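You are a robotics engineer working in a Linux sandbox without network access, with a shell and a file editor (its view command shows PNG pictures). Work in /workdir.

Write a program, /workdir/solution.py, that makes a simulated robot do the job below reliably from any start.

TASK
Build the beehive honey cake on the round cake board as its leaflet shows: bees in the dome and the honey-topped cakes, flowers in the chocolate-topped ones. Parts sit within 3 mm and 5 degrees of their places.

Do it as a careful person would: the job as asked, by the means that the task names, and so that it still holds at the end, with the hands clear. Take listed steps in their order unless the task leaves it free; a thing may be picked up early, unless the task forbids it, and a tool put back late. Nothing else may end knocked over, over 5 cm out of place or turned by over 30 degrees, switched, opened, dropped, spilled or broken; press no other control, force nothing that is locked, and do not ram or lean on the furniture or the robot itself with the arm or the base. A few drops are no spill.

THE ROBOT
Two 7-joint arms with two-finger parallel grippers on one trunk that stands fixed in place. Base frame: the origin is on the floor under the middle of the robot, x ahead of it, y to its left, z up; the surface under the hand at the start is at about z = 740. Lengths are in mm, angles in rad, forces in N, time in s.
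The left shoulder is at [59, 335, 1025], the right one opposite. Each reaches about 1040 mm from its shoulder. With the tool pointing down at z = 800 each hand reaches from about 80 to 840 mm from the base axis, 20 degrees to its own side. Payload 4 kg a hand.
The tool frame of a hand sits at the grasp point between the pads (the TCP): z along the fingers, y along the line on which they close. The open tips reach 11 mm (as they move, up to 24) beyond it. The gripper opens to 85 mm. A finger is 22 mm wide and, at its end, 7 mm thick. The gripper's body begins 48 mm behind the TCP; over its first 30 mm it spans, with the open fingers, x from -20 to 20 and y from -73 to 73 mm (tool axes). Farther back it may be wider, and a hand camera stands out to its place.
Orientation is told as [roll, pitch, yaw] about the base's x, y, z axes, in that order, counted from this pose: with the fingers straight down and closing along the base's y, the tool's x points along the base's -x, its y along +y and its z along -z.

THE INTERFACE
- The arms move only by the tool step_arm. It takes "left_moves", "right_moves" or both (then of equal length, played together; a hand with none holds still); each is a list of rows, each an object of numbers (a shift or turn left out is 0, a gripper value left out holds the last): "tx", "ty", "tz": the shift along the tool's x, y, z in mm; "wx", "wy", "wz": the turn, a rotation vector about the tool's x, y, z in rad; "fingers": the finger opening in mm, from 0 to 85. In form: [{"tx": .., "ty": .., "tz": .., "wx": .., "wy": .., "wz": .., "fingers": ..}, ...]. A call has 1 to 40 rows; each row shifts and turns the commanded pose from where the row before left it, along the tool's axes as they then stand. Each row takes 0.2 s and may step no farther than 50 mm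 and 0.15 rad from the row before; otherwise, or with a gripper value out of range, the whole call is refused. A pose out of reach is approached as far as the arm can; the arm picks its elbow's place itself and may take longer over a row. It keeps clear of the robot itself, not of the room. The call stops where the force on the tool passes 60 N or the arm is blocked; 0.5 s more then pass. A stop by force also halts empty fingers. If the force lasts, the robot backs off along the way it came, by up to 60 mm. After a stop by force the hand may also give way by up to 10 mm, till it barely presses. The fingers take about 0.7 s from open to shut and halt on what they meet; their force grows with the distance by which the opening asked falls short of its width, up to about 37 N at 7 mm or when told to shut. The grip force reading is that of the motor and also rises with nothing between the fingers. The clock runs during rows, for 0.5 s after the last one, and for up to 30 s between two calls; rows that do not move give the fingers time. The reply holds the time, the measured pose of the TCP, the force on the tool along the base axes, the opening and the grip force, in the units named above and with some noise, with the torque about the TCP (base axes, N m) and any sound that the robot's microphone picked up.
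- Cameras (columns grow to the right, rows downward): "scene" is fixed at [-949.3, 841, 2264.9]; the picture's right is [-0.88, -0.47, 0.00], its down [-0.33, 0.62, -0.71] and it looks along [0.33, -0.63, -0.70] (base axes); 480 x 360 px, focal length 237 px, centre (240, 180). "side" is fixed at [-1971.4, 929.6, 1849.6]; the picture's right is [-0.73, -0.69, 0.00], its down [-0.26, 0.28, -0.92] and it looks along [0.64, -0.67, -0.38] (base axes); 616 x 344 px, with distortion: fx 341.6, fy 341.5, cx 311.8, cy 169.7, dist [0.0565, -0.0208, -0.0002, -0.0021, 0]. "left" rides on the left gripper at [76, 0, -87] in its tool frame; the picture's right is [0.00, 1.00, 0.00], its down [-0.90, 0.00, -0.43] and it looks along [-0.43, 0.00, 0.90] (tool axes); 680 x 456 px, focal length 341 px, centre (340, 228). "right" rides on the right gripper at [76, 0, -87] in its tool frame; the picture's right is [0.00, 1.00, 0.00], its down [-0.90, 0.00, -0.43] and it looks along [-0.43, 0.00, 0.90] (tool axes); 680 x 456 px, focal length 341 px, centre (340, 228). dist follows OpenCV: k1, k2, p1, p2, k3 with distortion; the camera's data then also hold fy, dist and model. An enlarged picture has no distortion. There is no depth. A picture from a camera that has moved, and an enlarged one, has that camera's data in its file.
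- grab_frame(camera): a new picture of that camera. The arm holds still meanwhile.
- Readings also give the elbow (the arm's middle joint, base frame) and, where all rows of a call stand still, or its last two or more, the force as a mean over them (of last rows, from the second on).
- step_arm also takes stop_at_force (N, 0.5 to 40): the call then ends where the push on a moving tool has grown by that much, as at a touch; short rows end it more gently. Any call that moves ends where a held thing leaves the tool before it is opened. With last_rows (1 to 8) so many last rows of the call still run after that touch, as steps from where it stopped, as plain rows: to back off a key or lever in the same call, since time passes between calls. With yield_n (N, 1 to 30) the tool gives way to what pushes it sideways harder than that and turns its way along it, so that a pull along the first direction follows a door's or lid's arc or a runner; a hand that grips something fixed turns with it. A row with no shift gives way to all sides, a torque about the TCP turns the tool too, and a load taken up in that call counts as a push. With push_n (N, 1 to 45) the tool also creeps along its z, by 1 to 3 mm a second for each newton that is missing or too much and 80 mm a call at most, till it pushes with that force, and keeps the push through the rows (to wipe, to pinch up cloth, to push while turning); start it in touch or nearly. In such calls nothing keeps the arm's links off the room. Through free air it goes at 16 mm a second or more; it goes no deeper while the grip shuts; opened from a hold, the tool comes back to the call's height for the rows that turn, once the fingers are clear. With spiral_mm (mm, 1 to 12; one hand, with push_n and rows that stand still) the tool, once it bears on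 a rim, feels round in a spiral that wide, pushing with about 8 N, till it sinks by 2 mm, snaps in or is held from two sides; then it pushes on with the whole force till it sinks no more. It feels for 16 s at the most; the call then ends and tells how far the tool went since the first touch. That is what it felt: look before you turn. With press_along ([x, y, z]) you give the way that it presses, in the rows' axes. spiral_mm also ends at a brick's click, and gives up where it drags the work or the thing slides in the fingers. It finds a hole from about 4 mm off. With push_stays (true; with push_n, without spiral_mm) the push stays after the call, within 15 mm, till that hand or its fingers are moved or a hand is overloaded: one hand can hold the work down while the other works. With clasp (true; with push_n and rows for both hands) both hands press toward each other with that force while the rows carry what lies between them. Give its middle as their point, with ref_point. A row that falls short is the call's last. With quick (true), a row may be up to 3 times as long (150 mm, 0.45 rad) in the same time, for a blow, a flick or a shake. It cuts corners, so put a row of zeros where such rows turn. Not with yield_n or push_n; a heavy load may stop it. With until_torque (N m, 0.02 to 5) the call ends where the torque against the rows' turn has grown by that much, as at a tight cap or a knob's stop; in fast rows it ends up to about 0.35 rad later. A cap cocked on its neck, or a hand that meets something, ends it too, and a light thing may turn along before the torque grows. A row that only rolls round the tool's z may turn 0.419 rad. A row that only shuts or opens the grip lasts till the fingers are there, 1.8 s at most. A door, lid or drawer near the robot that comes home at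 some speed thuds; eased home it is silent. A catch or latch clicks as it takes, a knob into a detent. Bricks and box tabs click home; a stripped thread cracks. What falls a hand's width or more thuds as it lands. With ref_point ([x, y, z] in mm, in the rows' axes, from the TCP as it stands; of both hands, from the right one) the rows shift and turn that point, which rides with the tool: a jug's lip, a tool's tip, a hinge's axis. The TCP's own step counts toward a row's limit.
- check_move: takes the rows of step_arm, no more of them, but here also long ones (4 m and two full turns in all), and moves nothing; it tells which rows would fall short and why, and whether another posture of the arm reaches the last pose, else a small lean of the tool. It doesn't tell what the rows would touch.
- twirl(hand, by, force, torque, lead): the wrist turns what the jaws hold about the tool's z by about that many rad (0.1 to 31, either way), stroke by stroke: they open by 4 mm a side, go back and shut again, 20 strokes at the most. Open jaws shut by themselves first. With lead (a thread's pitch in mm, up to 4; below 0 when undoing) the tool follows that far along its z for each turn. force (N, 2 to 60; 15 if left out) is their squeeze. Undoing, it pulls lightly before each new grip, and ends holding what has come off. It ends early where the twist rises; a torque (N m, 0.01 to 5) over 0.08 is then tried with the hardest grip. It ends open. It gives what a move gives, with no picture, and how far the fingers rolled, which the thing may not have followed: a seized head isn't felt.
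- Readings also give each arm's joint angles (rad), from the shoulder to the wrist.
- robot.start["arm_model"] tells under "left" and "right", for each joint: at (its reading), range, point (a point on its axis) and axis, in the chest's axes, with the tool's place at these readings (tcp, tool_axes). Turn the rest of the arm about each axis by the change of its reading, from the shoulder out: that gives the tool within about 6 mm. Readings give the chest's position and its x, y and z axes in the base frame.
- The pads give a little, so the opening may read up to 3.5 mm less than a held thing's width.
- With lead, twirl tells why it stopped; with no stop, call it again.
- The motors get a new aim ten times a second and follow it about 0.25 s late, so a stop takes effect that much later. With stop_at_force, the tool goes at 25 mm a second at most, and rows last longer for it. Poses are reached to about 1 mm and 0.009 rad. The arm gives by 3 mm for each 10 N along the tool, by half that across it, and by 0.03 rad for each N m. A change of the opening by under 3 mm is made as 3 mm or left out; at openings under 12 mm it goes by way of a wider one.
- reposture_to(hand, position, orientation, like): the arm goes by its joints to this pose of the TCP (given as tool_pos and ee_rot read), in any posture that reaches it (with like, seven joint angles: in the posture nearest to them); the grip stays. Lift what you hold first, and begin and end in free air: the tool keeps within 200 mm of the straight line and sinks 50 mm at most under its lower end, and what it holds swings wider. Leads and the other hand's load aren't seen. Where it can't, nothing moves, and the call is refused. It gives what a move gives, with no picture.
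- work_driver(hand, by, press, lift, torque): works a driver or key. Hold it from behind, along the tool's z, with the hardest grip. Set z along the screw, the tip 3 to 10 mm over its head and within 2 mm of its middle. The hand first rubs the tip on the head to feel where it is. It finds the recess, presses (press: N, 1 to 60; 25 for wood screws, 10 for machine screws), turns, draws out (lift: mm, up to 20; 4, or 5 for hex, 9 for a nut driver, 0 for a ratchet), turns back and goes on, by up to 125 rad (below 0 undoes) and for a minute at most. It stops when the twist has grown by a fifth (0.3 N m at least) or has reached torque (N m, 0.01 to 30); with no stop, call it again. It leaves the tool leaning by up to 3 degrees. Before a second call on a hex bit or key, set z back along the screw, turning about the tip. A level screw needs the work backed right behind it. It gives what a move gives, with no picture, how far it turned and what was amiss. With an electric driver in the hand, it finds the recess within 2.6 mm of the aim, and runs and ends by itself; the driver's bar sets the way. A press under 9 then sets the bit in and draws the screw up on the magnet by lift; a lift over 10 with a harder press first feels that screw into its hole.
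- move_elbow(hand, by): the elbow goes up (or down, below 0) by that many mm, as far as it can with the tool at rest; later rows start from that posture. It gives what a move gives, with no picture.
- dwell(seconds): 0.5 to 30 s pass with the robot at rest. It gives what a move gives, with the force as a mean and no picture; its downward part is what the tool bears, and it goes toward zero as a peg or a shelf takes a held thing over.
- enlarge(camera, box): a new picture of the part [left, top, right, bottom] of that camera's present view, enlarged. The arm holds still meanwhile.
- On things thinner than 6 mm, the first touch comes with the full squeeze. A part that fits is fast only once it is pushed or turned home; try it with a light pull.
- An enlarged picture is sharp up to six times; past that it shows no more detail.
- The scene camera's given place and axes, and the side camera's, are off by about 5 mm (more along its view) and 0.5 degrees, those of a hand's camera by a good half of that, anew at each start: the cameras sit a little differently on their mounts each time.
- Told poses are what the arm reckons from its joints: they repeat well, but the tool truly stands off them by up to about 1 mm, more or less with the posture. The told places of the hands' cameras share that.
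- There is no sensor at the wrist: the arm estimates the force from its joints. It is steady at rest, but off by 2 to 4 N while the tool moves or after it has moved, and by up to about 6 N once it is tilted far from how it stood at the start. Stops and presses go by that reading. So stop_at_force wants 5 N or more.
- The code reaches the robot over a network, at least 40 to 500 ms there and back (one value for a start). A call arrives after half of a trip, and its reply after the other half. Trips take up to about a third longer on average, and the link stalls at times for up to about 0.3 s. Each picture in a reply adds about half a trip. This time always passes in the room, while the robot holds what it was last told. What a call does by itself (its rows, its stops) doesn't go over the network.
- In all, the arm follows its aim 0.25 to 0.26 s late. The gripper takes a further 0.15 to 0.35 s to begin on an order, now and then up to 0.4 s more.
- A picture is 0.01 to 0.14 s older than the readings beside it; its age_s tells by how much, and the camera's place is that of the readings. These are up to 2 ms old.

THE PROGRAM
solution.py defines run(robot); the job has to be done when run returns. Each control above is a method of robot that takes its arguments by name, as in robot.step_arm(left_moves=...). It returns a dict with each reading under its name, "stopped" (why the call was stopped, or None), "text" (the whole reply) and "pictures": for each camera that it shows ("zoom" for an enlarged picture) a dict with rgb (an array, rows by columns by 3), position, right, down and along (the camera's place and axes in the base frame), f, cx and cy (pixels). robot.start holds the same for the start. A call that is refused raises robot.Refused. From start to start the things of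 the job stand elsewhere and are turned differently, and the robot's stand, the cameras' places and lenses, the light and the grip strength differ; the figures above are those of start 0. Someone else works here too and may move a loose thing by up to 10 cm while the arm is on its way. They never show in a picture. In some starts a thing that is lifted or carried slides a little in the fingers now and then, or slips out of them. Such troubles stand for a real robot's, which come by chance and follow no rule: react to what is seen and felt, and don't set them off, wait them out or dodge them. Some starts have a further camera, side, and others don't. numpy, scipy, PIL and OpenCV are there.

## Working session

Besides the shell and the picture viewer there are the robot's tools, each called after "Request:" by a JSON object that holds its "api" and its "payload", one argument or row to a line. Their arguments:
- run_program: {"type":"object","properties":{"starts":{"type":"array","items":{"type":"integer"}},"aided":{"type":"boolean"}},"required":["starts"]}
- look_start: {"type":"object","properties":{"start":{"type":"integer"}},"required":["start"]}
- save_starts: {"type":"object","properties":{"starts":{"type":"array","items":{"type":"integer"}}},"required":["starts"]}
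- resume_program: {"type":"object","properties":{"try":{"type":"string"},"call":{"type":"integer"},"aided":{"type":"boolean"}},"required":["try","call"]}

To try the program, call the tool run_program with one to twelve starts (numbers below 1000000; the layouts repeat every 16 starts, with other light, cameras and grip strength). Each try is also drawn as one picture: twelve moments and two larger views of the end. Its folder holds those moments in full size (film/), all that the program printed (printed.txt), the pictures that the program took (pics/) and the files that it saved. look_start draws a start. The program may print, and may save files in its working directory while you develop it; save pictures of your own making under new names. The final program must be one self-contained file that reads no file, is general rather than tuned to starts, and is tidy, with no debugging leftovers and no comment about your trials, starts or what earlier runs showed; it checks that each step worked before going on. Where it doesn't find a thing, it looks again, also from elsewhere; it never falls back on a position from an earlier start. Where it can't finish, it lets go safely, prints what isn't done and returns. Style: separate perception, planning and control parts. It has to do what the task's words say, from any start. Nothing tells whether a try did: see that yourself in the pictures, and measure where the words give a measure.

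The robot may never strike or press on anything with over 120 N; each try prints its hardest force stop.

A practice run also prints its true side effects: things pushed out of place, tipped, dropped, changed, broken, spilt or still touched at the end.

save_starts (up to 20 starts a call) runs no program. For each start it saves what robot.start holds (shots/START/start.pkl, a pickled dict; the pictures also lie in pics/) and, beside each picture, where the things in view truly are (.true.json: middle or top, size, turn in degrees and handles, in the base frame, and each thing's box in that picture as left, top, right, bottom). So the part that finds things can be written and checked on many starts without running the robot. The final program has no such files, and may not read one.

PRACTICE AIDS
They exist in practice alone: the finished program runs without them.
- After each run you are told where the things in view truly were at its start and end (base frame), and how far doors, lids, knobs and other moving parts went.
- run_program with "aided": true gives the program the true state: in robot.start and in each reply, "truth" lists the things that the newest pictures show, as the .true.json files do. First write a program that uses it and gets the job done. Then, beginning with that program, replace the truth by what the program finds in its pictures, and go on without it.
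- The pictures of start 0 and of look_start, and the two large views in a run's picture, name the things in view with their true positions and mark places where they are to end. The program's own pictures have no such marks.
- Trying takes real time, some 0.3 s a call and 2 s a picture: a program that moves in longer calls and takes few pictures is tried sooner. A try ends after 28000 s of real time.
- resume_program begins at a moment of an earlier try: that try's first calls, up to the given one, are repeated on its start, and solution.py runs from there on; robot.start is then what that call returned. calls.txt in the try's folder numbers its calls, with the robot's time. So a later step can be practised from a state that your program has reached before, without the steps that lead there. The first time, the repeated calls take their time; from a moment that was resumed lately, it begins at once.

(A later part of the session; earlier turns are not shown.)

```bash
cd /workdir; cat src/34_steps.py src/40_control.py
```

```text
LEANS = np.array([0, 15, 26, 35, 42, 48, 55, 62]) * DEGREE
FINGER_PLAY = 4.0            # room between an open finger and the part
PAD_LIFT = 1.4               # least height of the pads over what the part rests on
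HOVER = 50.0                 # height from which the hand comes straight down
STEP_COST = 3.0              # what one more transfer counts for against awkwardness

# Holds inside a ring: the tool's lean, where its tip is (off the ring's axis, over its foot), and
# where a finger's back meets the wall (off the closing line, behind the finger's face).
RING_HOLDS = [(0, (0, 9.5), (11, 7)), (20, (3.5, 5.8), (8, 13)), (26, (6.5, 7.8), (8, 13)),
              (35, (9, 8.8), (6, 13))]

Pinch = namedtuple("Pinch", "centre axis width spread cost")
Grasp = namedtuple("Grasp", "tool width loose cost")    # the openings in touch and clear of it
Step = namedtuple("Step", "arm grasp site pose cost")


@dataclass(eq=False)
class Site:
    """Poses in which a part can rest at one spot, measured from the first of the anchors that
    is in view. A topper may be let go that high over its seat, to slide down its hole."""
    poses: list
    base: Thing = None
    anchors: tuple = ()
    drop: float = 0.0
    cost: float = 0.0

    @property
    def floor(self):
        return TABLE if self.base is None else self.base.top[2]


def hole_site(kind, cake, yaws, cost=0.0):
    poses = [level(cake.top + kind.seat * Z, yaw) for yaw in yaws]
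    drop = 2 if cake.kind is DOME else kind.tip - kind.seat - 6
    return Site(poses, cake, (cake,), drop, cost)


def goal_site(place, board):
    yaws = yaw_of(board.pose) + place.kind.yaws
    if place.kind.tip:
        return hole_site(place.kind, place.below.part, yaws)
    anchors = (board, place.below.part) if place.below else (board,)
    return Site([level(apply(board.pose, place.point), yaw) for yaw in yaws], anchors[-1], anchors)


def holder_sites(world, part):
    """The holes of the placed cakes in which a topper can stand to be taken anew."""
    own = HONEY if part.kind is BEE else CHOCOLATE
    return [hole_site(part.kind, cake, around(24), 2.0 * (cake.kind is not own))
            for cake in world.all_of(HONEY) + world.all_of(CHOCOLATE)
            if part.kind.tip and cake.base and set(world.resting_on(cake)) <= {part}]


def table_lies(part):
    """How a part may be laid down: as it rests by itself. A topper that lies stays as it is,
    or is righted some way from its back and left to settle."""
    kind, tilt = part.kind, tilt_of(part.pose)
    if not kind.tip or tilt < 0.6:
        return [next(rest for rest in kind.rests if not kind.tip or rest[2, 2] < 0.8)]
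    axis = unit(swing(part.pose[:3, 2], Z))
    angles = np.minimum(tilt - 1.2, (1.45, 1.1)) if tilt > 1.9 else [0]
    turns = [spin(angle * axis) @ part.pose[:3, :3] for angle in angles]
    return [frame(-(kind.shape.cloud @ turn[2]).min() * Z, turn) for turn in turns]


def table_sites(world, part):
    """Free spots where a part can be laid down, turned, to be taken anew."""
    return [Site([level(spot, yaw) @ lie for yaw in around(16)], drop=part.kind.tip / 4)
            for spot in world.free_spots(part, 3) for lie in table_lies(part)]


def closing_along(axis, lean):
    """The rotation of a tool that closes along a level axis and leans about it."""
    return spin(lean * axis) @ np.c_[np.cross(Z, axis), axis, -Z]


def pinch_on(cloud, axis, origin):
    """Where fingers that close along a level axis meet a cloud of points round an origin."""
    along = cloud @ axis
    near, far = (cloud[abs(along - end) < 0.3].mean(0) for end in (along.min(), along.max()))
    centre, spread = (near + far) / 2, norm(np.cross(far - near, axis)) / 2
    return Pinch(centre, axis, np.ptp(along), spread,
                 0.4 * spread + 0.25 * flat_distance(centre, origin))


def pinches(kind, pose):
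    """The level lines along which the fingers can close on a cake, or on a topper's head."""
    sideways = pose[:3, 0] if abs(pose[2, 2]) > 0.8 else np.cross(Z, pose[:3, 2])
    first = np.arctan2(sideways[1], sideways[0])
    if kind.tip:
        head = apply(pose, np.vstack([piece.vertices for piece in kind.shape.pieces[:-1]]))
        return [pinch_on(head, axis, pose[:3, 3]) for axis in heading(first + around(20)[:10])]
    return [Pinch(apply(pose, kind.waist * Z), axis, 2 * kind.radius, 0, 0)
            for axis in heading(first + kind.yaws[:len(kind.yaws) // 2])]


def inner_grasps(kind):
    """Ways to hold a ring with the backs of the fingers against the wall of its hole."""
    axes = [axis for axis in heading(around(24)) if kind is not DOORWAY or abs(axis[1]) < 0.72]
    for axis, (lean, (ahead, up), (aside, behind)) in itertools.product(axes, RING_HOLDS):
        width = 2 * (np.sqrt(kind.bore ** 2 - aside ** 2) - behind)
        for signed in {lean, -lean}:
            turn = closing_along(axis, signed * DEGREE)
            tip = ahead * unit(turn[:, 2] * (1, 1, 0)) + up * Z
            yield Grasp(frame(tip - fingertip(width) * turn[:, 2], turn), width,
                        max(width - 2 * FINGER_PLAY - 1, 0), lean / 20)


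def spares_stick(kind, grasp):
    """Whether a topper's stick stays clear of the pads."""
    x, y, z = apply(inv(grasp.tool), np.outer(np.linspace(-7, -kind.tip, 12), Z)).T
    beside, between = abs(x) > 14, abs(y) < grasp.width / 2 - 2.5
    return (beside | between | (z > fingertip(grasp.width) + 2)).all()


def outer_grasps(kind, pose, floor):
    """Ways to hold a part between the fingers, for each pinch and each lean of the tool."""
    back = inv(pose)
    for pinch in pinches(kind, pose):
        bite = min(kind.bite, pinch.centre[2] - floor - PAD_LIFT - 0.1)
        gaps = pinch.width, pinch.width + 2 * FINGER_PLAY
        for axis, lean in itertools.product((pinch.axis, -pinch.axis), np.r_[LEANS, -LEANS[1:]]):
            if lean and pinch.spread > 4.2:
                continue
            turn, sine, cosine = closing_along(axis, lean), abs(np.sin(lean)), np.cos(lean)
            depth = max(bite / (sine + cosine), (bite - 11 * sine) / cosine)
            if lean:
                offsets = [(np.sign(-turn[2, 0]) * (11 - (bite - depth * cosine) / sine), 0)]
            else:
                offsets = [(share * (9.5 - pinch.spread), abs(share))
                           for share in ((0, -0.5, 0.5, -1, 1) if kind.tip else (0,))]
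            for offset, cost in offsets:
                point = pinch.centre - turn @ (offset, 0, fingertip(pinch.width) - depth)
                grasp = Grasp(back @ frame(point, turn), *gaps, pinch.cost + cost + abs(lean))
                if not kind.tip or spares_stick(kind, grasp):
                    yield grasp


def makeshift_grasps(topper):
    """Holds from straight above on a topper that lies against something. The pads close on
    whatever comes between them, be that only one end of it, or the point of its stick."""
    rim, origin = topper.footprint, topper.position
    rim = rim[rim[:, 2] > topper.floor + PAD_LIFT]
    for axis, offset in itertools.product(heading(around(40)), np.arange(-15, 16, 1.5)):
        turn = closing_along(axis, 0)
        beside = abs((rim - origin) @ turn[:, 0] - offset) - 11
        if beside.min() > -3:
            continue
        pinch = pinch_on(rim[beside < 1], axis, origin)
        sure = pinch_on(rim[beside < -1.5] * (1, 1, 0), axis, origin)
        slope, skew = (pinch.width - sure.width) / 2.5, 2 * sure.spread / max(sure.width, 1)
        if sure.width > 10 and slope < 0.6 and skew < 0.3 and pinch.centre[2] > topper.floor + 4.5:
            point = origin + turn @ (offset, (pinch.centre - origin) @ axis, 0)
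            point[2] = max(topper.floor + PAD_LIFT, origin[2] - 8) + fingertip(pinch.width)
            yield Grasp(inv(topper.pose) @ frame(point, turn), pinch.width,
                        pinch.width + 2 * FINGER_PLAY, 2.5 + 2 * pinch.cost + 6 * (slope + skew))


def grasps_of(kind, pose, floor):
    """Ways to hold a part that rests so, with the tool's pose in the part's frame."""
    return inner_grasps(kind) if kind.held_inside else outer_grasps(kind, pose, floor)


def efforts(world, arms, part, site, grasps):
    """The costs of taking the part from a site and of putting it there, by arm, pose and grasp."""
    widths = np.array([grasp.width for grasp in grasps])
    tools = np.array(site.poses)[:, None] @ np.array([grasp.tool for grasp in grasps])
    drops = np.maximum(site.floor + PAD_LIFT - pad_bottom(tools, widths), 0)
    tools[..., 2, 3] += drops
    hovering = tools.copy()
    hovering[..., 2, 3] += HOVER
    costs = np.array([arm.linkage.strain(tools) + arm.linkage.strain(hovering) for arm in arms]) / 2
    costs[:, (drops > site.drop + 0.6) | (tools[..., 2, 2] > -0.4)] = np.inf
    tried = np.nonzero(np.isfinite(costs).any(0))
    gaps, which = np.unique([round(grasp.loose) for grasp in grasps], return_inverse=True)
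    pads, bodies = (placed(tools[tried], np.array([balls(gap) for gap in gaps])[which[tried[1]]])
                    for balls in (pad_balls, body_balls))
    room = np.min([world.room(pads, [part, site.base]), world.room(bodies, [part]) - 2,
                   headroom(bodies) - 2], axis=0)
    sight = unit(tools[tried][:, :3, :3] @ (-76, 0, 107))
    cramped = np.interp(room, (0.3, 2, 5, 10, 20), (5, 3, 1.2, 0.3, 0), np.inf)
    costs[:, tried[0], tried[1]] += cramped + np.interp(-sight[:, 2], (0, 0.2, 0.7), (3, 0.8, 0))
    return np.where(drops > 0.6, np.inf, costs), costs + 0.12 * drops + site.cost


def ranked_steps(world, arms, part, goals, stops, grip=None):
    """The next transfer of a part that is to reach one of the goal sites, perhaps by way of the
    stops, in the order of the whole chain's cost. The grip is (arm, grasp) if it is held."""
    kind, sites = part.kind, [*goals, *stops]
    if grip:
        grasps, opening = [grip[1]], np.array([[0 if arm is grip[0] else np.inf] for arm in arms])
    else:
        grasps = list(grasps_of(kind, part.pose, part.floor))
        if kind.tip and tilt_of(part.pose) > 1 and world.room_around(part) < 5:
            grasps += makeshift_grasps(part)
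        opening = efforts(world, arms, part, Site([part.pose], part.base), grasps)[0][:, 0]
    possible = np.isfinite(opening).any(0)
    grasps, opening = list(itertools.compress(grasps, possible)), opening[:, possible]
    if not grasps:
        return []
    lies = {site: site.poses[0][2, 2].round(1) for site in sites}
    meant_for = [np.nan] * len(grasps)
    for lie, site in {lies[site]: site for site in stops}.items():
        grasps += [grasp for grasp in grasps_of(kind, site.poses[0], site.floor) if grasp.cost < 2]
        meant_for += [lie] * (len(grasps) - len(meant_for))
    takes, puts = (np.concatenate(costs, axis=1) for costs in
                   zip(*(efforts(world, arms, part, site, grasps) for site in sites)))
    puts += [grasp.cost for grasp in grasps]
    targets = [(site, pose) for site in sites for pose in site.poses]
    takes[:, np.not_equal.outer([lies[site] for site, _ in targets], meant_for)] = np.inf
    remaining = np.array([0 if site in goals else np.inf for site, _ in targets])
    for _ in range(3):
        onward = (puts + remaining[:, None]).min(1, keepdims=True)
        remaining = np.minimum(remaining, STEP_COST + (takes + onward).min((0, 2)))
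    totals = opening[:, None] + (puts + remaining[:, None])[..., :opening.shape[1]]
    best = zip(*np.unravel_index(np.argsort(totals, axis=None)[:400], totals.shape))
    return [Step(arms[a], grasps[g], *targets[t], totals[a, t, g])
            for a, t, g in best if totals[a, t, g] < np.inf]


def laden_balls(kind, grasp):
    """Balls that cover the hand and the part in it."""
    load = apply(inv(grasp.tool), kind.shape.hull.vertices)
    return np.vstack([hand_balls(grasp.width), np.c_[load, np.ones(len(load))]])


def letting_go(site, pose, grasp):
    """The tool's pose when it lets a part go over that pose, with the pads clear of the floor."""
    tool = pose @ grasp.tool
    return shifted(tool, max(0.5, site.floor + PAD_LIFT - pad_bottom(tool, grasp.width)) * Z)


def workable(world, part, step, held):
    """Whether the arm's joints can go through the whole transfer."""
    arm, grasp, joints, start = step.arm, step.grasp, step.arm.joints, step.arm.aim
    legs = [(part.pose @ grasp.tool, hand_balls(grasp.loose)),
            (letting_go(step.site, step.pose, grasp), laden_balls(part.kind, grasp))]
    for tool, balls in legs[held:]:
        hover, margin = shifted(tool, HOVER * Z), 0.05 if held else 0.12
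        found = route(world, arm.linkage, joints, start, hover, balls, [part], margin)
        if not found or arm.linkage.follow(found[1], glide(hover, tool, 20), 0.05) is None:
            return False
        joints, start = found[1], hover
    return True


def plan_step(world, arms, part, goals, grip=None, made=(), failed=()):
    """The best workable transfer toward the goals, or None. Stops are only weighed if going
    straight is awkward. Further stops after those made, and grasps like those that failed,
    come last."""
    def cost(step):
        turns = [norm(spin_vector(inv(other.grasp.tool) @ step.grasp.tool)) for other in failed]
        return (step.cost + 1.5 * np.less(turns, 0.3).sum() + len(made) * (step.site not in goals)
                + 0.4 * step.arm.at_home)

    holders, best = holder_sites(world, part), None
    for stops, enough in (([], 1), (holders, 2), (holders + table_sites(world, part), 0)):
        steps = sorted(ranked_steps(world, arms, part, goals, stops, grip), key=cost)
        steps = [step for step in steps[:12] + steps[12::12] if not best or cost(step) < cost(best)]
        best = next((step for step in steps if workable(world, part, step, grip is not None)), best)
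        if best and cost(best) < enough * (STEP_COST + 1):
            break
    return best


def misplacement(place, board):
    """How far (mm) and by what angle a place's part is off it; a topper, off its cake's hole."""
    return deviation(place.kind, place.part.pose, goal_site(place, board).poses[0])


# ======================================================================================
# Control
# ======================================================================================

TOUCH = 7.0                  # force at which a careful move stops
LEAST_GRIP = 0.5             # grip force below which nothing is between the fingers
SPREAD = 4.0                 # how far the fingers open beyond the width of a hole that they hold
LAST_STEPS = np.array([6.1, 3.05, 0])    # the fingers make no shorter ones


class Mishap(Exception):
    """Something did not go as planned; the job looks again and plans anew."""


class Lost(Mishap):
    """A thing isn't where it was believed to be, and is marked to be searched for."""

    def __init__(self, thing):
        super().__init__(f"the {thing.kind.name} isn't where it was")
        thing.lost = True


class Arm:
    """One arm with its gripper and camera. Both arms share one dict of the latest readings."""

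    def __init__(self, robot, side, readings):
        self.robot, self.side, self.readings = robot, side, readings
        chest = frame(readings["chest position"], np.array(readings["chest axes"]).T)
        self.linkage = Linkage(readings["arm_model"][side], chest)
        self.home = self.linkage.forward(self.linkage.home)[0]
        self.aim = self.pose
        self.camera = Camera(robot.grab_frame(camera=side)["pictures"][side], self.pose)

    def read(self, name):
        return np.array(self.readings[f"{self.side}_{name}"], float)

    @property
    def pose(self):
        turn = Rotation.from_euler("xyz", self.read("ee_rot")).as_matrix()
        return frame(self.read("tool_pos"), turn @ POINTING_DOWN)

    @property
    def joints(self):
        return self.read("joint angles")

    @property
    def gap(self):
        return float(self.read("finger_gap"))

    @property
    def pinching(self):
        return self.read("grip_force") > LEAST_GRIP

    @property
    def at_home(self):
        return norm(self.aim[:3, 3] - self.home[:3, 3]) < 20

    def call(self, control, **arguments):
        try:
            reply = getattr(self.robot, control)(**arguments)
        except self.robot.Refused as refusal:
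            self.aim = self.pose
            raise Mishap(f"a move was refused: {refusal}") from refusal
        self.readings.update(reply)
        if reply["stopped"] or "commanded pose is now" in reply["text"]:
            self.aim = self.pose
            raise Mishap((reply["stopped"] or "the arm fell short").split(";")[0])

    def follow(self, poses, gap=None, **options):
        """Moves through the poses, one a row, and lets the arm come to rest. Rows are relative,
        so the aim is then drawn half way to where the arm is; the next move makes up for that."""
        rows = []
        for pose in poses:
            step, self.aim = inv(self.aim) @ pose, pose
            rows.append(dict(zip(("tx", "ty", "tz", "wx", "wy", "wz"),
                                 map(float, (*step[:3, 3], *spin_vector(step))))))
        rows += [{}, {}]
        if gap is not None:
            rows[0]["fingers"] = float(min(gap, FULL_GAP))
        for first in range(0, len(rows), 40):
            self.call("step_arm", **{f"{self.side}_moves": rows[first:first + 40]}, **options)
        self.aim = shifted(self.aim, self.offset(self.aim) / 2)

    def offset(self, goal):
        """How the fingertips stand off their place at that pose."""
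        return apply(self.pose, fingertip(0) * Z) - apply(goal, fingertip(0) * Z)

    def move(self, goal, stride=12.0):
        self.follow(glide(self.aim, goal, stride))

    def align(self, goal, within):
        """Creeps up to a pose nearby until the fingertips are that close to it sideways."""
        for _ in range(3):
            if (norm(self.offset(goal)[:2]) > within or abs(self.offset(goal)[2]) > 2
                    or norm(spin_vector(inv(goal) @ self.aim)) > 0.01):
                self.move(goal)

    def lower_to(self, z):
        """Goes straight down, the last stretch slowly, and stops at any touch."""
        goal = shifted(self.aim, (z - self.aim[2, 3]) * Z)
        near = shifted(goal, min(6, self.aim[2, 3] - z) * Z)
        self.follow(glide(self.aim, near, 3.5) + glide(near, goal, 2.1), stop_at_force=TOUCH)

    def rise(self, height):
        near = shifted(self.aim, 8 * Z)
        self.follow(glide(self.aim, near, 4.1) + glide(near, shifted(self.aim, height * Z), 15))

    def set_gap(self, *gaps):
        """Goes through these openings, and to the last one again if the call is cut short."""
        rows = [{"fingers": float(np.clip(gap, 0, FULL_GAP))} for gap in gaps]
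        for asked in (rows, rows[-1:]):
            with suppress(Mishap):
                return self.call("step_arm", **{f"{self.side}_moves": asked})

    def spread(self, width):
        """Opens in short steps, so as to meet the wall of a hole gently, and presses on it."""
        self.set_gap(*(width + SPREAD - LAST_STEPS))

    def pinch(self, gaps, force):
        """Closes in short steps to one of these openings after another, until the grip has
        that force. Tells whether something is held."""
        for gap in gaps:
            self.set_gap(*(gap + LAST_STEPS))
            if self.read("grip_force") > force:
                break
        return self.pinching

    def go_home(self):
        """Goes by the joints to the resting posture; the hand has to be in free air."""
        if abs(self.joints - self.linkage.home).max() > 0.3 or not self.at_home:
            angles = Rotation.from_matrix(self.home[:3, :3] @ POINTING_DOWN).as_euler("xyz")
            self.call("reposture_to", hand=self.side, position=self.home[:3, 3].tolist(),
                      orientation=angles.tolist(), like=self.linkage.home.tolist())
            self.aim = self.home

    def look(self, points=None, margin=12.0):
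        """A new view: the whole picture, or the part that shows these points."""
        if points is None:
            picture = self.robot.grab_frame(camera=self.side)["pictures"][self.side]
        else:
            box = self.camera.box_around(self.pose, points, margin)
            picture = self.robot.enlarge(camera=self.side, box=box)["pictures"]["zoom"]
        return View(picture, self.camera, self.pose, self.gap)

    def look_at_pads(self):
        return [self.look(apply(self.pose, pad.vertices), 5) for pad in pad_shape(self.gap).pieces]
```

```bash
cd /workdir; cat src/44_hands.py src/50_job.py
```

```text
class Hands:
    """Both arms in the world that they know. One works while the other rests at its side."""

    def __init__(self, robot):
        readings = dict(robot.start)
        self.arms = [Arm(robot, side, readings) for side in ("right", "left")]
        self.world = World()
        self.active = self.arms[0]
        self.load = self.grasp = None        # what the active arm holds, and how
        self.way_out = None                  # the height at which it is clear of the parts again

    def travel(self, arm, goal, gap=None):
        if arm is not self.active:
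            self.park()
            self.active = arm
        if self.load:
            balls = laden_balls(self.load.kind, self.grasp)
        else:
            balls = np.vstack([hand_balls(arm.gap), hand_balls(arm.gap if gap is None else gap)])
        found = route(self.world, arm.linkage, arm.joints, arm.aim, goal, balls, [self.load])
        if not found:
            raise Mishap("the arm has no free way")
        arm.follow(found[0], gap)
        if gap is not None and abs(arm.gap - min(gap, FULL_GAP)) > 3:
            arm.set_gap(gap)

    def park(self):
        arm = self.active
        if not arm.at_home:
            try:
                self.travel(arm, arm.home)
            except Mishap:
                back = unit(arm.home[:3, 3] - arm.aim[:3, 3]) * (100, 100, 0)
                arm.move(shifted(arm.aim, back + (arm.home[2, 3] - arm.aim[2, 3]) * Z))
        arm.go_home()

    def back_off(self):
        """Comes straight up from among the parts."""
        arm = self.active
        if self.way_out is not None and self.way_out > arm.aim[2, 3] + 8:
            arm.rise(self.way_out - arm.aim[2, 3])
        self.way_out = None

    def go_and_look(self, target, eyes, points=None, margin=12.0):
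        """A view of the target from one of the eyes, the earlier ones preferred."""
        options = [(cost + (arm is not self.active), tool, arm) for arm in self.arms
                   for cost, tool in viewpoints(self.world, arm, target, eyes)]
        for _, tool, arm in sorted(options, key=lambda option: option[0]):
            if route(self.world, arm.linkage, arm.joints, arm.aim, tool, hand_balls(arm.gap)):
                self.travel(arm, tool)
                return arm.look(points, margin)
        if not options or self.active.at_home:
            raise Mishap("there is no place to look from")
        self.park()
        return self.go_and_look(target, eyes, points, margin)

    def measure(self, view, thing, earlier=()):
        """Brings a thing's pose up to date from a view. Tells whether the view shows it."""
        fit = track(view, thing, self.world.things, earlier)
        if fit:
            self.world.correct(thing, fit.pose)
        return fit is not None

    def take(self, part, step):
        """Comes down on the part, looking twice on the way, grips it and lifts it."""
        arm, grasp, planned = step.arm, step.grasp, part.pose
        tool, views = planned @ grasp.tool, []
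        self.travel(arm, shifted(tool, HOVER * Z), grasp.loose)
        self.way_out = arm.aim[2, 3]
        clear = part.hull[:, 2].max() + 6 - pad_bottom(tool, grasp.width)
        for _ in range(2):
            view = arm.look(part.hull, 16)
            if not self.measure(view, part, views):
                raise Lost(part)
            views.append(view.screened(part, self.world.things))
            shift, turn = part.position - planned[:3, 3], spin_vector(part.pose @ inv(planned))
            if norm(shift) > 8 or norm(turn) > 0.3:
                raise Mishap("it lies otherwise than it seemed")
            tool = frame(planned[:3, 3] + shift * (1, 1, 0),
                         spin(turn * Z) @ planned[:3, :3]) @ grasp.tool
            arm.align(shifted(tool, clear * Z), 1.5 if len(views) == 1 else 0.8)
        arm.lower_to(tool[2, 3])
        if part.kind.held_inside:
            arm.spread(grasp.width)
        elif not arm.pinch(grasp.width - np.array(part.kind.squeezes), part.kind.grip):
            arm.set_gap(grasp.loose)
            raise Lost(part)
        held = inv(arm.pose) @ part.pose
        held[1, 3] = (inv(tool) @ part.pose)[1, 3]
        self.load, self.grasp = part, grasp._replace(tool=inv(held))
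        part.base, part.studied = None, False
        self.back_off()
        if part.kind.held_inside or not arm.pinching:
            self.check_load(arm.look(self.load_hull()))

    def load_hull(self):
        return apply(self.active.pose @ inv(self.grasp.tool), self.load.kind.shape.hull.vertices)

    def check_load(self, view):
        """Measures how the part sits in the fingers, where it may have slid."""
        part = self.load
        fit = track_held(view, part.kind, inv(self.grasp.tool))
        if not fit:
            if self.active.pinching or part.kind.held_inside:
                self.lay_down()
            else:
                self.let_go()
            raise Lost(part)
        part.pose, self.grasp = view.tool @ fit.pose, self.grasp._replace(tool=inv(fit.pose))

    def let_go(self):
        self.load.pose, self.load = self.active.pose @ inv(self.grasp.tool), None
        self.active.set_gap(self.grasp.loose)

    def put(self, step, limits):
        """Brings the held part over its site, looks at both twice, lowers it and lets go.
        It then has to be seen there, within the limits."""
        arm, part, site, pose = self.active, self.load, step.site, step.pose
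        self.travel(arm, shifted(letting_go(site, pose, self.grasp), HOVER * Z))
        self.way_out, views, anchors = arm.aim[2, 3], [], site.anchors
        planned = {anchor: anchor.pose for anchor in anchors}
        for play in (1.5, 0.5):
            view = arm.look(np.vstack([self.load_hull(), *(anchor.hull for anchor in anchors)]), 8)
            self.check_load(view)
            anchor = next((anchor for anchor in anchors if self.measure(view, anchor, views)), None)
            if anchor:
                views.append(view.screened(anchor, map(copy.copy, self.world.besides(anchor))))
                anchors, moved = [anchor], anchor.pose @ inv(planned[anchor])
                turn = spin(yaw_of(moved) * (anchor.kind is BOARD) * Z)
                pose = frame(apply(moved, step.pose[:3, 3]), turn @ step.pose[:3, :3])
            elif anchors and not views:
                raise Lost(anchors[0])
            clear = max(part.kind.tip - part.kind.seat, POCKET_DEPTH) + 4
            arm.align(shifted(pose @ self.grasp.tool, clear * Z), play)
        arm.lower_to(letting_go(site, pose, self.grasp)[2, 3])
        self.let_go()
        part.pose, part.base = pose, site.base
        self.back_off()
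        seen = self.measure(arm.look(part.hull, 16), part)
        if not (seen and within(limits, part.kind, part.pose, pose)):
            raise Lost(part)

    def lay_down(self):
        """Lays the held part on a free spot of the table, however it sits in the fingers."""
        arm, part, hull = self.active, self.load, self.load_hull()
        lowest = min(hull[:, 2].min(), pad_bottom(arm.pose, arm.gap)) - PAD_LIFT
        hovers = [shifted(arm.aim, spot - (*hull.mean(0)[:2], lowest - HOVER))
                  for spot in self.world.free_spots(part, 6)]
        down = arm.aim[2, 3] + TABLE - lowest
        for hover in sorted(hovers, key=arm.linkage.strain):
            with suppress(Mishap):
                self.travel(arm, hover)
                break
        self.way_out, part.lost = arm.aim[2, 3], True
        for _ in range(2):
            with suppress(Mishap):
                arm.lower_to(down)
                break
        self.let_go()
        self.back_off()


# ======================================================================================
# The job
# ======================================================================================

AIMED_AT = 1.8, 3.5 * DEGREE         # a part that was just put farther off than this is set again
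TOLERATED = 2.7, 4.5 * DEGREE        # the task's tolerance, less that of a measurement
BEARABLE = 4.0, 10 * DEGREE          # work goes on atop a part that seems no farther off than this
ATTEMPTS, ROUNDS = 14, 7

# Stations of the survey: rows of (x, z, forward lean), and each arm's y.
SURVEY_ROWS = (440, 1030, 0), (640, 1150, 0.7), (610, 1030, 0.12), (740, 1030, 0.55)
SURVEY_COLUMNS = {"right": (-400, -80), "left": (470, 170)}
SURVEY_SHIFTS = (0, 0, 0), (-30, -60, 20), (-30, 60, 20)


class Job:
    def __init__(self, robot):
        self.hands, self.places = Hands(robot), leaflet()
        self.world, self.survey_shifts = self.hands.world, itertools.cycle(SURVEY_SHIFTS)

    @property
    def board(self):
        return next(iter(self.world.all_of(BOARD)), None)

    def wake(self):
        """Sends the arms to their sides, and measures where their cameras sit. The pads are
        seen against one background after another, until they fit well."""
        for arm in self.hands.arms:
            views = arm.look_at_pads()
            for ahead in (0, 80, 160):
                with suppress(Mishap):
                    arm.go_home()
                    if ahead:
                        arm.move(shifted(arm.home, ahead * X), 30)
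                views = views[-2:] + arm.look_at_pads()
                fit = fit_pads(views)
                if fit.quality > SURE - 0.05:
                    break
            arm.camera.mount = inv(fit.pose) @ arm.camera.mount
            with suppress(Mishap):
                arm.go_home()

    def survey(self):
        """Looks the whole table over, in pairs of pictures, for what is missing of the kit and
        for what is in the way. Each survey looks from other places than the one before."""
        pairs, world, shift = [], self.world, next(self.survey_shifts)
        for arm in self.hands.arms:
            for row, (x, z, lean) in enumerate(SURVEY_ROWS):
                turn = spin(-lean * Y) @ spin(TAU / 2 * Z) @ POINTING_DOWN
                for y in SURVEY_COLUMNS[arm.side][::(-1) ** row]:
                    with suppress(Mishap):
                        self.hands.travel(arm, frame(np.add((x, y, z), shift), turn), 0)
                        first = arm.look()
                        arm.move(shifted(arm.aim, 40 * Y), 41)
                        pairs.append((first, arm.look()))
        views = [view for view, _ in pairs if view.tool[2, 3] < 1100]
        world.things += detect(views, KINDS, world.things)
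        clouds = [stereo_points(*pair, world.things) for pair in pairs]
        world.set_clutter(pillars(np.vstack([np.empty((0, 3)), *clouds]), world.things))
        for kind in PARTS:
            while world.lacks(kind) and self.follow_up(stray := Thing(kind, np.eye(4)), views):
                world.things.append(stray)

    def study(self, thing, pose):
        """Looks for a thing near a pose, closely and from two sides. Tells whether it is there."""
        guess, others, views = replace(thing, pose=pose), self.world.besides(thing), []
        eyes = [guess.position + 70 * way + (-back, 0, 180 + thing.kind.radius)
                for back in (0, 70, 140) for way in heading(around(6) + TAU / 4)]
        eyes.sort(key=lambda eye: round(sum(other.hides(guess.hull, eye).mean()
                                            for other in others), 1))
        with suppress(Mishap):
            for _ in range(2):
                views.append(self.hands.go_and_look(guess.position, eyes, guess.hull, 22))
                eyes = [eye for eye in eyes if norm(eye - views[0].eye) > 110]
        fit = len(views) == 2 and examine(views, guess, others)
        if not fit or any(overlap(Thing(thing.kind, fit.pose), other)
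                          for other in others if other.kind is thing.kind and not other.lost):
            return False
        self.world.correct(thing, fit.pose)
        self.world.set_clutter(thing.disown(self.world.tops))
        thing.base, thing.studied, thing.lost = self.world.under(thing), False, False
        return True

    def follow_up(self, thing, views):
        """Studies each spot where the views may show the thing. Tells whether it was found."""
        tried = []
        for view in views:
            for pose in sightings(view, thing, self.world.besides(thing)):
                if at_hand(pose) and all(norm(pose[:3, 3] - point) > 8 for point in tried):
                    tried.append(pose[:3, 3])
                    if self.study(thing, pose):
                        return True
        return False

    def search(self, thing):
        """Finds a lost thing again: where it lay, then from above round there.
        If it is nowhere near, it is forgotten."""
        def views(middle):
            for target in [middle, *(middle + 110 * heading(around(4)))]:
                eyes = [target + (-back, 0, 300) for back in (0, 100, 200)]
                with suppress(Mishap):
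                    yield self.hands.go_and_look(target, eyes)

        in_the_air = thing.position[2] > thing.floor + 35
        if not (not in_the_air and self.study(thing, thing.pose)
                or self.follow_up(thing, views(np.r_[thing.position[:2], TABLE]))):
            self.world.forget(thing)

    def find_doorway(self, ring):
        """Looks at the ring's side from one way after another, to learn how it is turned.
        A doorway that no view shows is taken to be in the part that was not seen."""
        unseen, bearing = np.ones(360), yaw_of(ring.pose) - TAU / 4
        for _ in range(5):
            eyes = [ring.position + out * heading(bearing + aside) + up * Z
                    for aside in (0, 0.35, -0.35, 0.7, -0.7)
                    for out, up in ((190, 190), (150, 170), (230, 270))]
            try:
                view = self.hands.go_and_look(ring.position, eyes, ring.hull)
            except Mishap:
                break
            if not self.hands.measure(view, ring):
                raise Lost(ring)
            darkness = doorway_darkness(view.screened(ring, self.world.things), ring)
            unseen[np.isfinite(darkness)] = 0
            best = np.argmax(np.nan_to_num(darkness))
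            whole = np.isfinite(darkness[[best - 2, best - 358]]).all()
            ring.studied = whole and darkness[best] > 0.4
            if not darkness[best] > 0.25:
                best = np.argmax(sum(np.roll(unseen, by) * (90 - abs(by)) for by in range(-45, 46)))
            bearing = best * DEGREE
            if ring.studied:
                break
        ring.pose = ring.pose @ level(0 * Z, bearing + TAU / 4 - yaw_of(ring.pose))

    def is_filled(self, place, limits=TOLERATED):
        part = place.part
        return (part in self.world.things and not part.lost
                and part.base is (place.below.part if place.below else self.board)
                and part.base is not None and (part.studied or part.kind is not DOORWAY)
                and np.less(misplacement(place, self.board), limits).all())

    def recover(self):
        """Gets the hand clear, checks what it holds, and finds whatever is lost."""
        hands = self.hands
        hands.back_off()
        if hands.load:
            with suppress(Lost):
                hands.check_load(hands.active.look(hands.load_hull()))
        if hands.load and any(thing.lost for thing in self.world.things):
            hands.lay_down()
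        for thing in list(self.world.things):
            if thing.lost and thing in self.world.things:
                self.search(thing)

    def bring(self, part, goals, done):
        """Moves a part toward the goal sites, transfer by transfer, until it is seen to be done."""
        hands, made, failed = self.hands, [], []
        for _ in range(ATTEMPTS):
            step = None
            try:
                self.recover()
                if part not in self.world.things or not goals():
                    break
                if part.kind is DOORWAY and not part.studied and not hands.load:
                    self.find_doorway(part)
                if not hands.load and done():
                    return True
                sites, grip = goals(), (hands.active, hands.grasp) if hands.load else None
                step = plan_step(self.world, hands.arms, part, sites, grip, made, failed)
                if step:
                    if not hands.load:
                        hands.take(part, step)
                    hands.put(step, AIMED_AT if step.site in sites else np.inf)
                    made.append(step)
                elif hands.load:
                    hands.lay_down()
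                elif not hands.active.at_home:
                    hands.park()
                else:
                    break
            except Mishap as mishap:
                print(f"{part.kind.name}: {mishap}")
                if step:
                    failed.append(step)
        self.free_hand()
        return False

    def set_aside(self, part):
        """Lays a part on a free spot of the table, after whatever rests on it."""
        start = part.position

        def goals():
            return [site for site in table_sites(self.world, part)
                    if flat_distance(site.poses[0][:3, 3], start) > 80]

        def done():
            return part.base is None and flat_distance(part.position, start) > 60

        loads = self.world.resting_on(part)
        return all(map(self.set_aside, loads)) and self.bring(part, goals, done)

    def dig_out(self, part):
        """Sets a part aside, and first as many of its neighbours as that takes."""
        return self.set_aside(part) or any(
            part in self.world.things and self.set_aside(other) and self.set_aside(part)
            for other in self.world.neighbours(part))

    def fill(self, place):
        """Brings a part to the place: any that is free, after taking away what lies on it or in
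        the place. Tells whether one is seen to sit there."""
        world = self.world

        def goals():
            ready = self.board and (not place.below or self.is_filled(place.below, BEARABLE))
            return [goal_site(place, self.board)] if ready else []

        def bring():
            in_the_way = [thing for site in goals() for thing in world.taking_up(place.part, site)]
            return (all(map(self.set_aside, world.resting_on(place.part) + in_the_way))
                    and self.bring(place.part, goals, lambda: self.is_filled(place, AIMED_AT))
                    or self.is_filled(place))

        taken = [other.part for other in self.places
                 if other is not place and self.is_filled(other, BEARABLE)]
        parts = [part for part in world.all_of(place.kind) if part not in taken]
        parts.sort(key=lambda part: (part is place.part, bool(part.base), world.room_around(part)),
                   reverse=True)
        for place.part in parts:
            if bring():
                return True
        return bool(parts and goals()) and self.dig_out(place.part) and bring()

    def inspect(self):
        """Looks at the board and at each thing on it once more."""
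        hands, board = self.hands, self.board
        for foot in (place for place in self.places if not place.below):
            stack = [place for place in self.places if flat_distance(place.point, foot.point) < 1]
            top = stack[-1].part.top
            eyes = [top + (-back, 0, up) for up in (170, 220) for back in (0, 60, 120)]
            if not hands.measure(hands.go_and_look(top, eyes), board):
                raise Lost(board)
            view = hands.active.look(np.vstack([place.part.hull for place in stack]))
            for place in stack:
                if place.kind.tip and len(stack) > 2:
                    view = hands.active.look(place.part.hull)
                place.part.lost = not (hands.measure(view, place.part) and self.is_filled(place))

    def free_hand(self):
        with suppress(Mishap):
            self.hands.back_off()
            if self.hands.load:
                self.hands.lay_down()

    def open_places(self):
        return [place for place in self.places if not self.is_filled(place)]

    def take_stock(self, *kinds):
        """Finds what is lost, and surveys the table while things of these kinds are missing."""
        with suppress(Mishap):
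            self.recover()
        for _ in SURVEY_SHIFTS:
            if any(map(self.world.lacks, kinds)):
                self.survey()

    def build(self):
        """Fills the places in their order, then checks them all; what is amiss is done again."""
        self.wake()
        for _ in range(ROUNDS):
            for place in self.places:
                self.take_stock(BOARD, place.kind)
                if not self.is_filled(place) and not self.fill(place):
                    break
            else:
                with suppress(Mishap):
                    self.inspect()
                    self.recover()
                    if not self.open_places():
                        return

    def finish(self):
        """Lets go, takes the hands away and tells what isn't done."""
        self.free_hand()
        with suppress(Mishap):
            self.hands.park()
        undone = Counter(place.kind.name for place in self.open_places())
        if undone:
            print("Not in place:", ", ".join(f"{count} x {name}" for name, count in undone.items()))


def run(robot):
    job = Job(robot)
    try:
        job.build()
    finally:
        job.finish()
```

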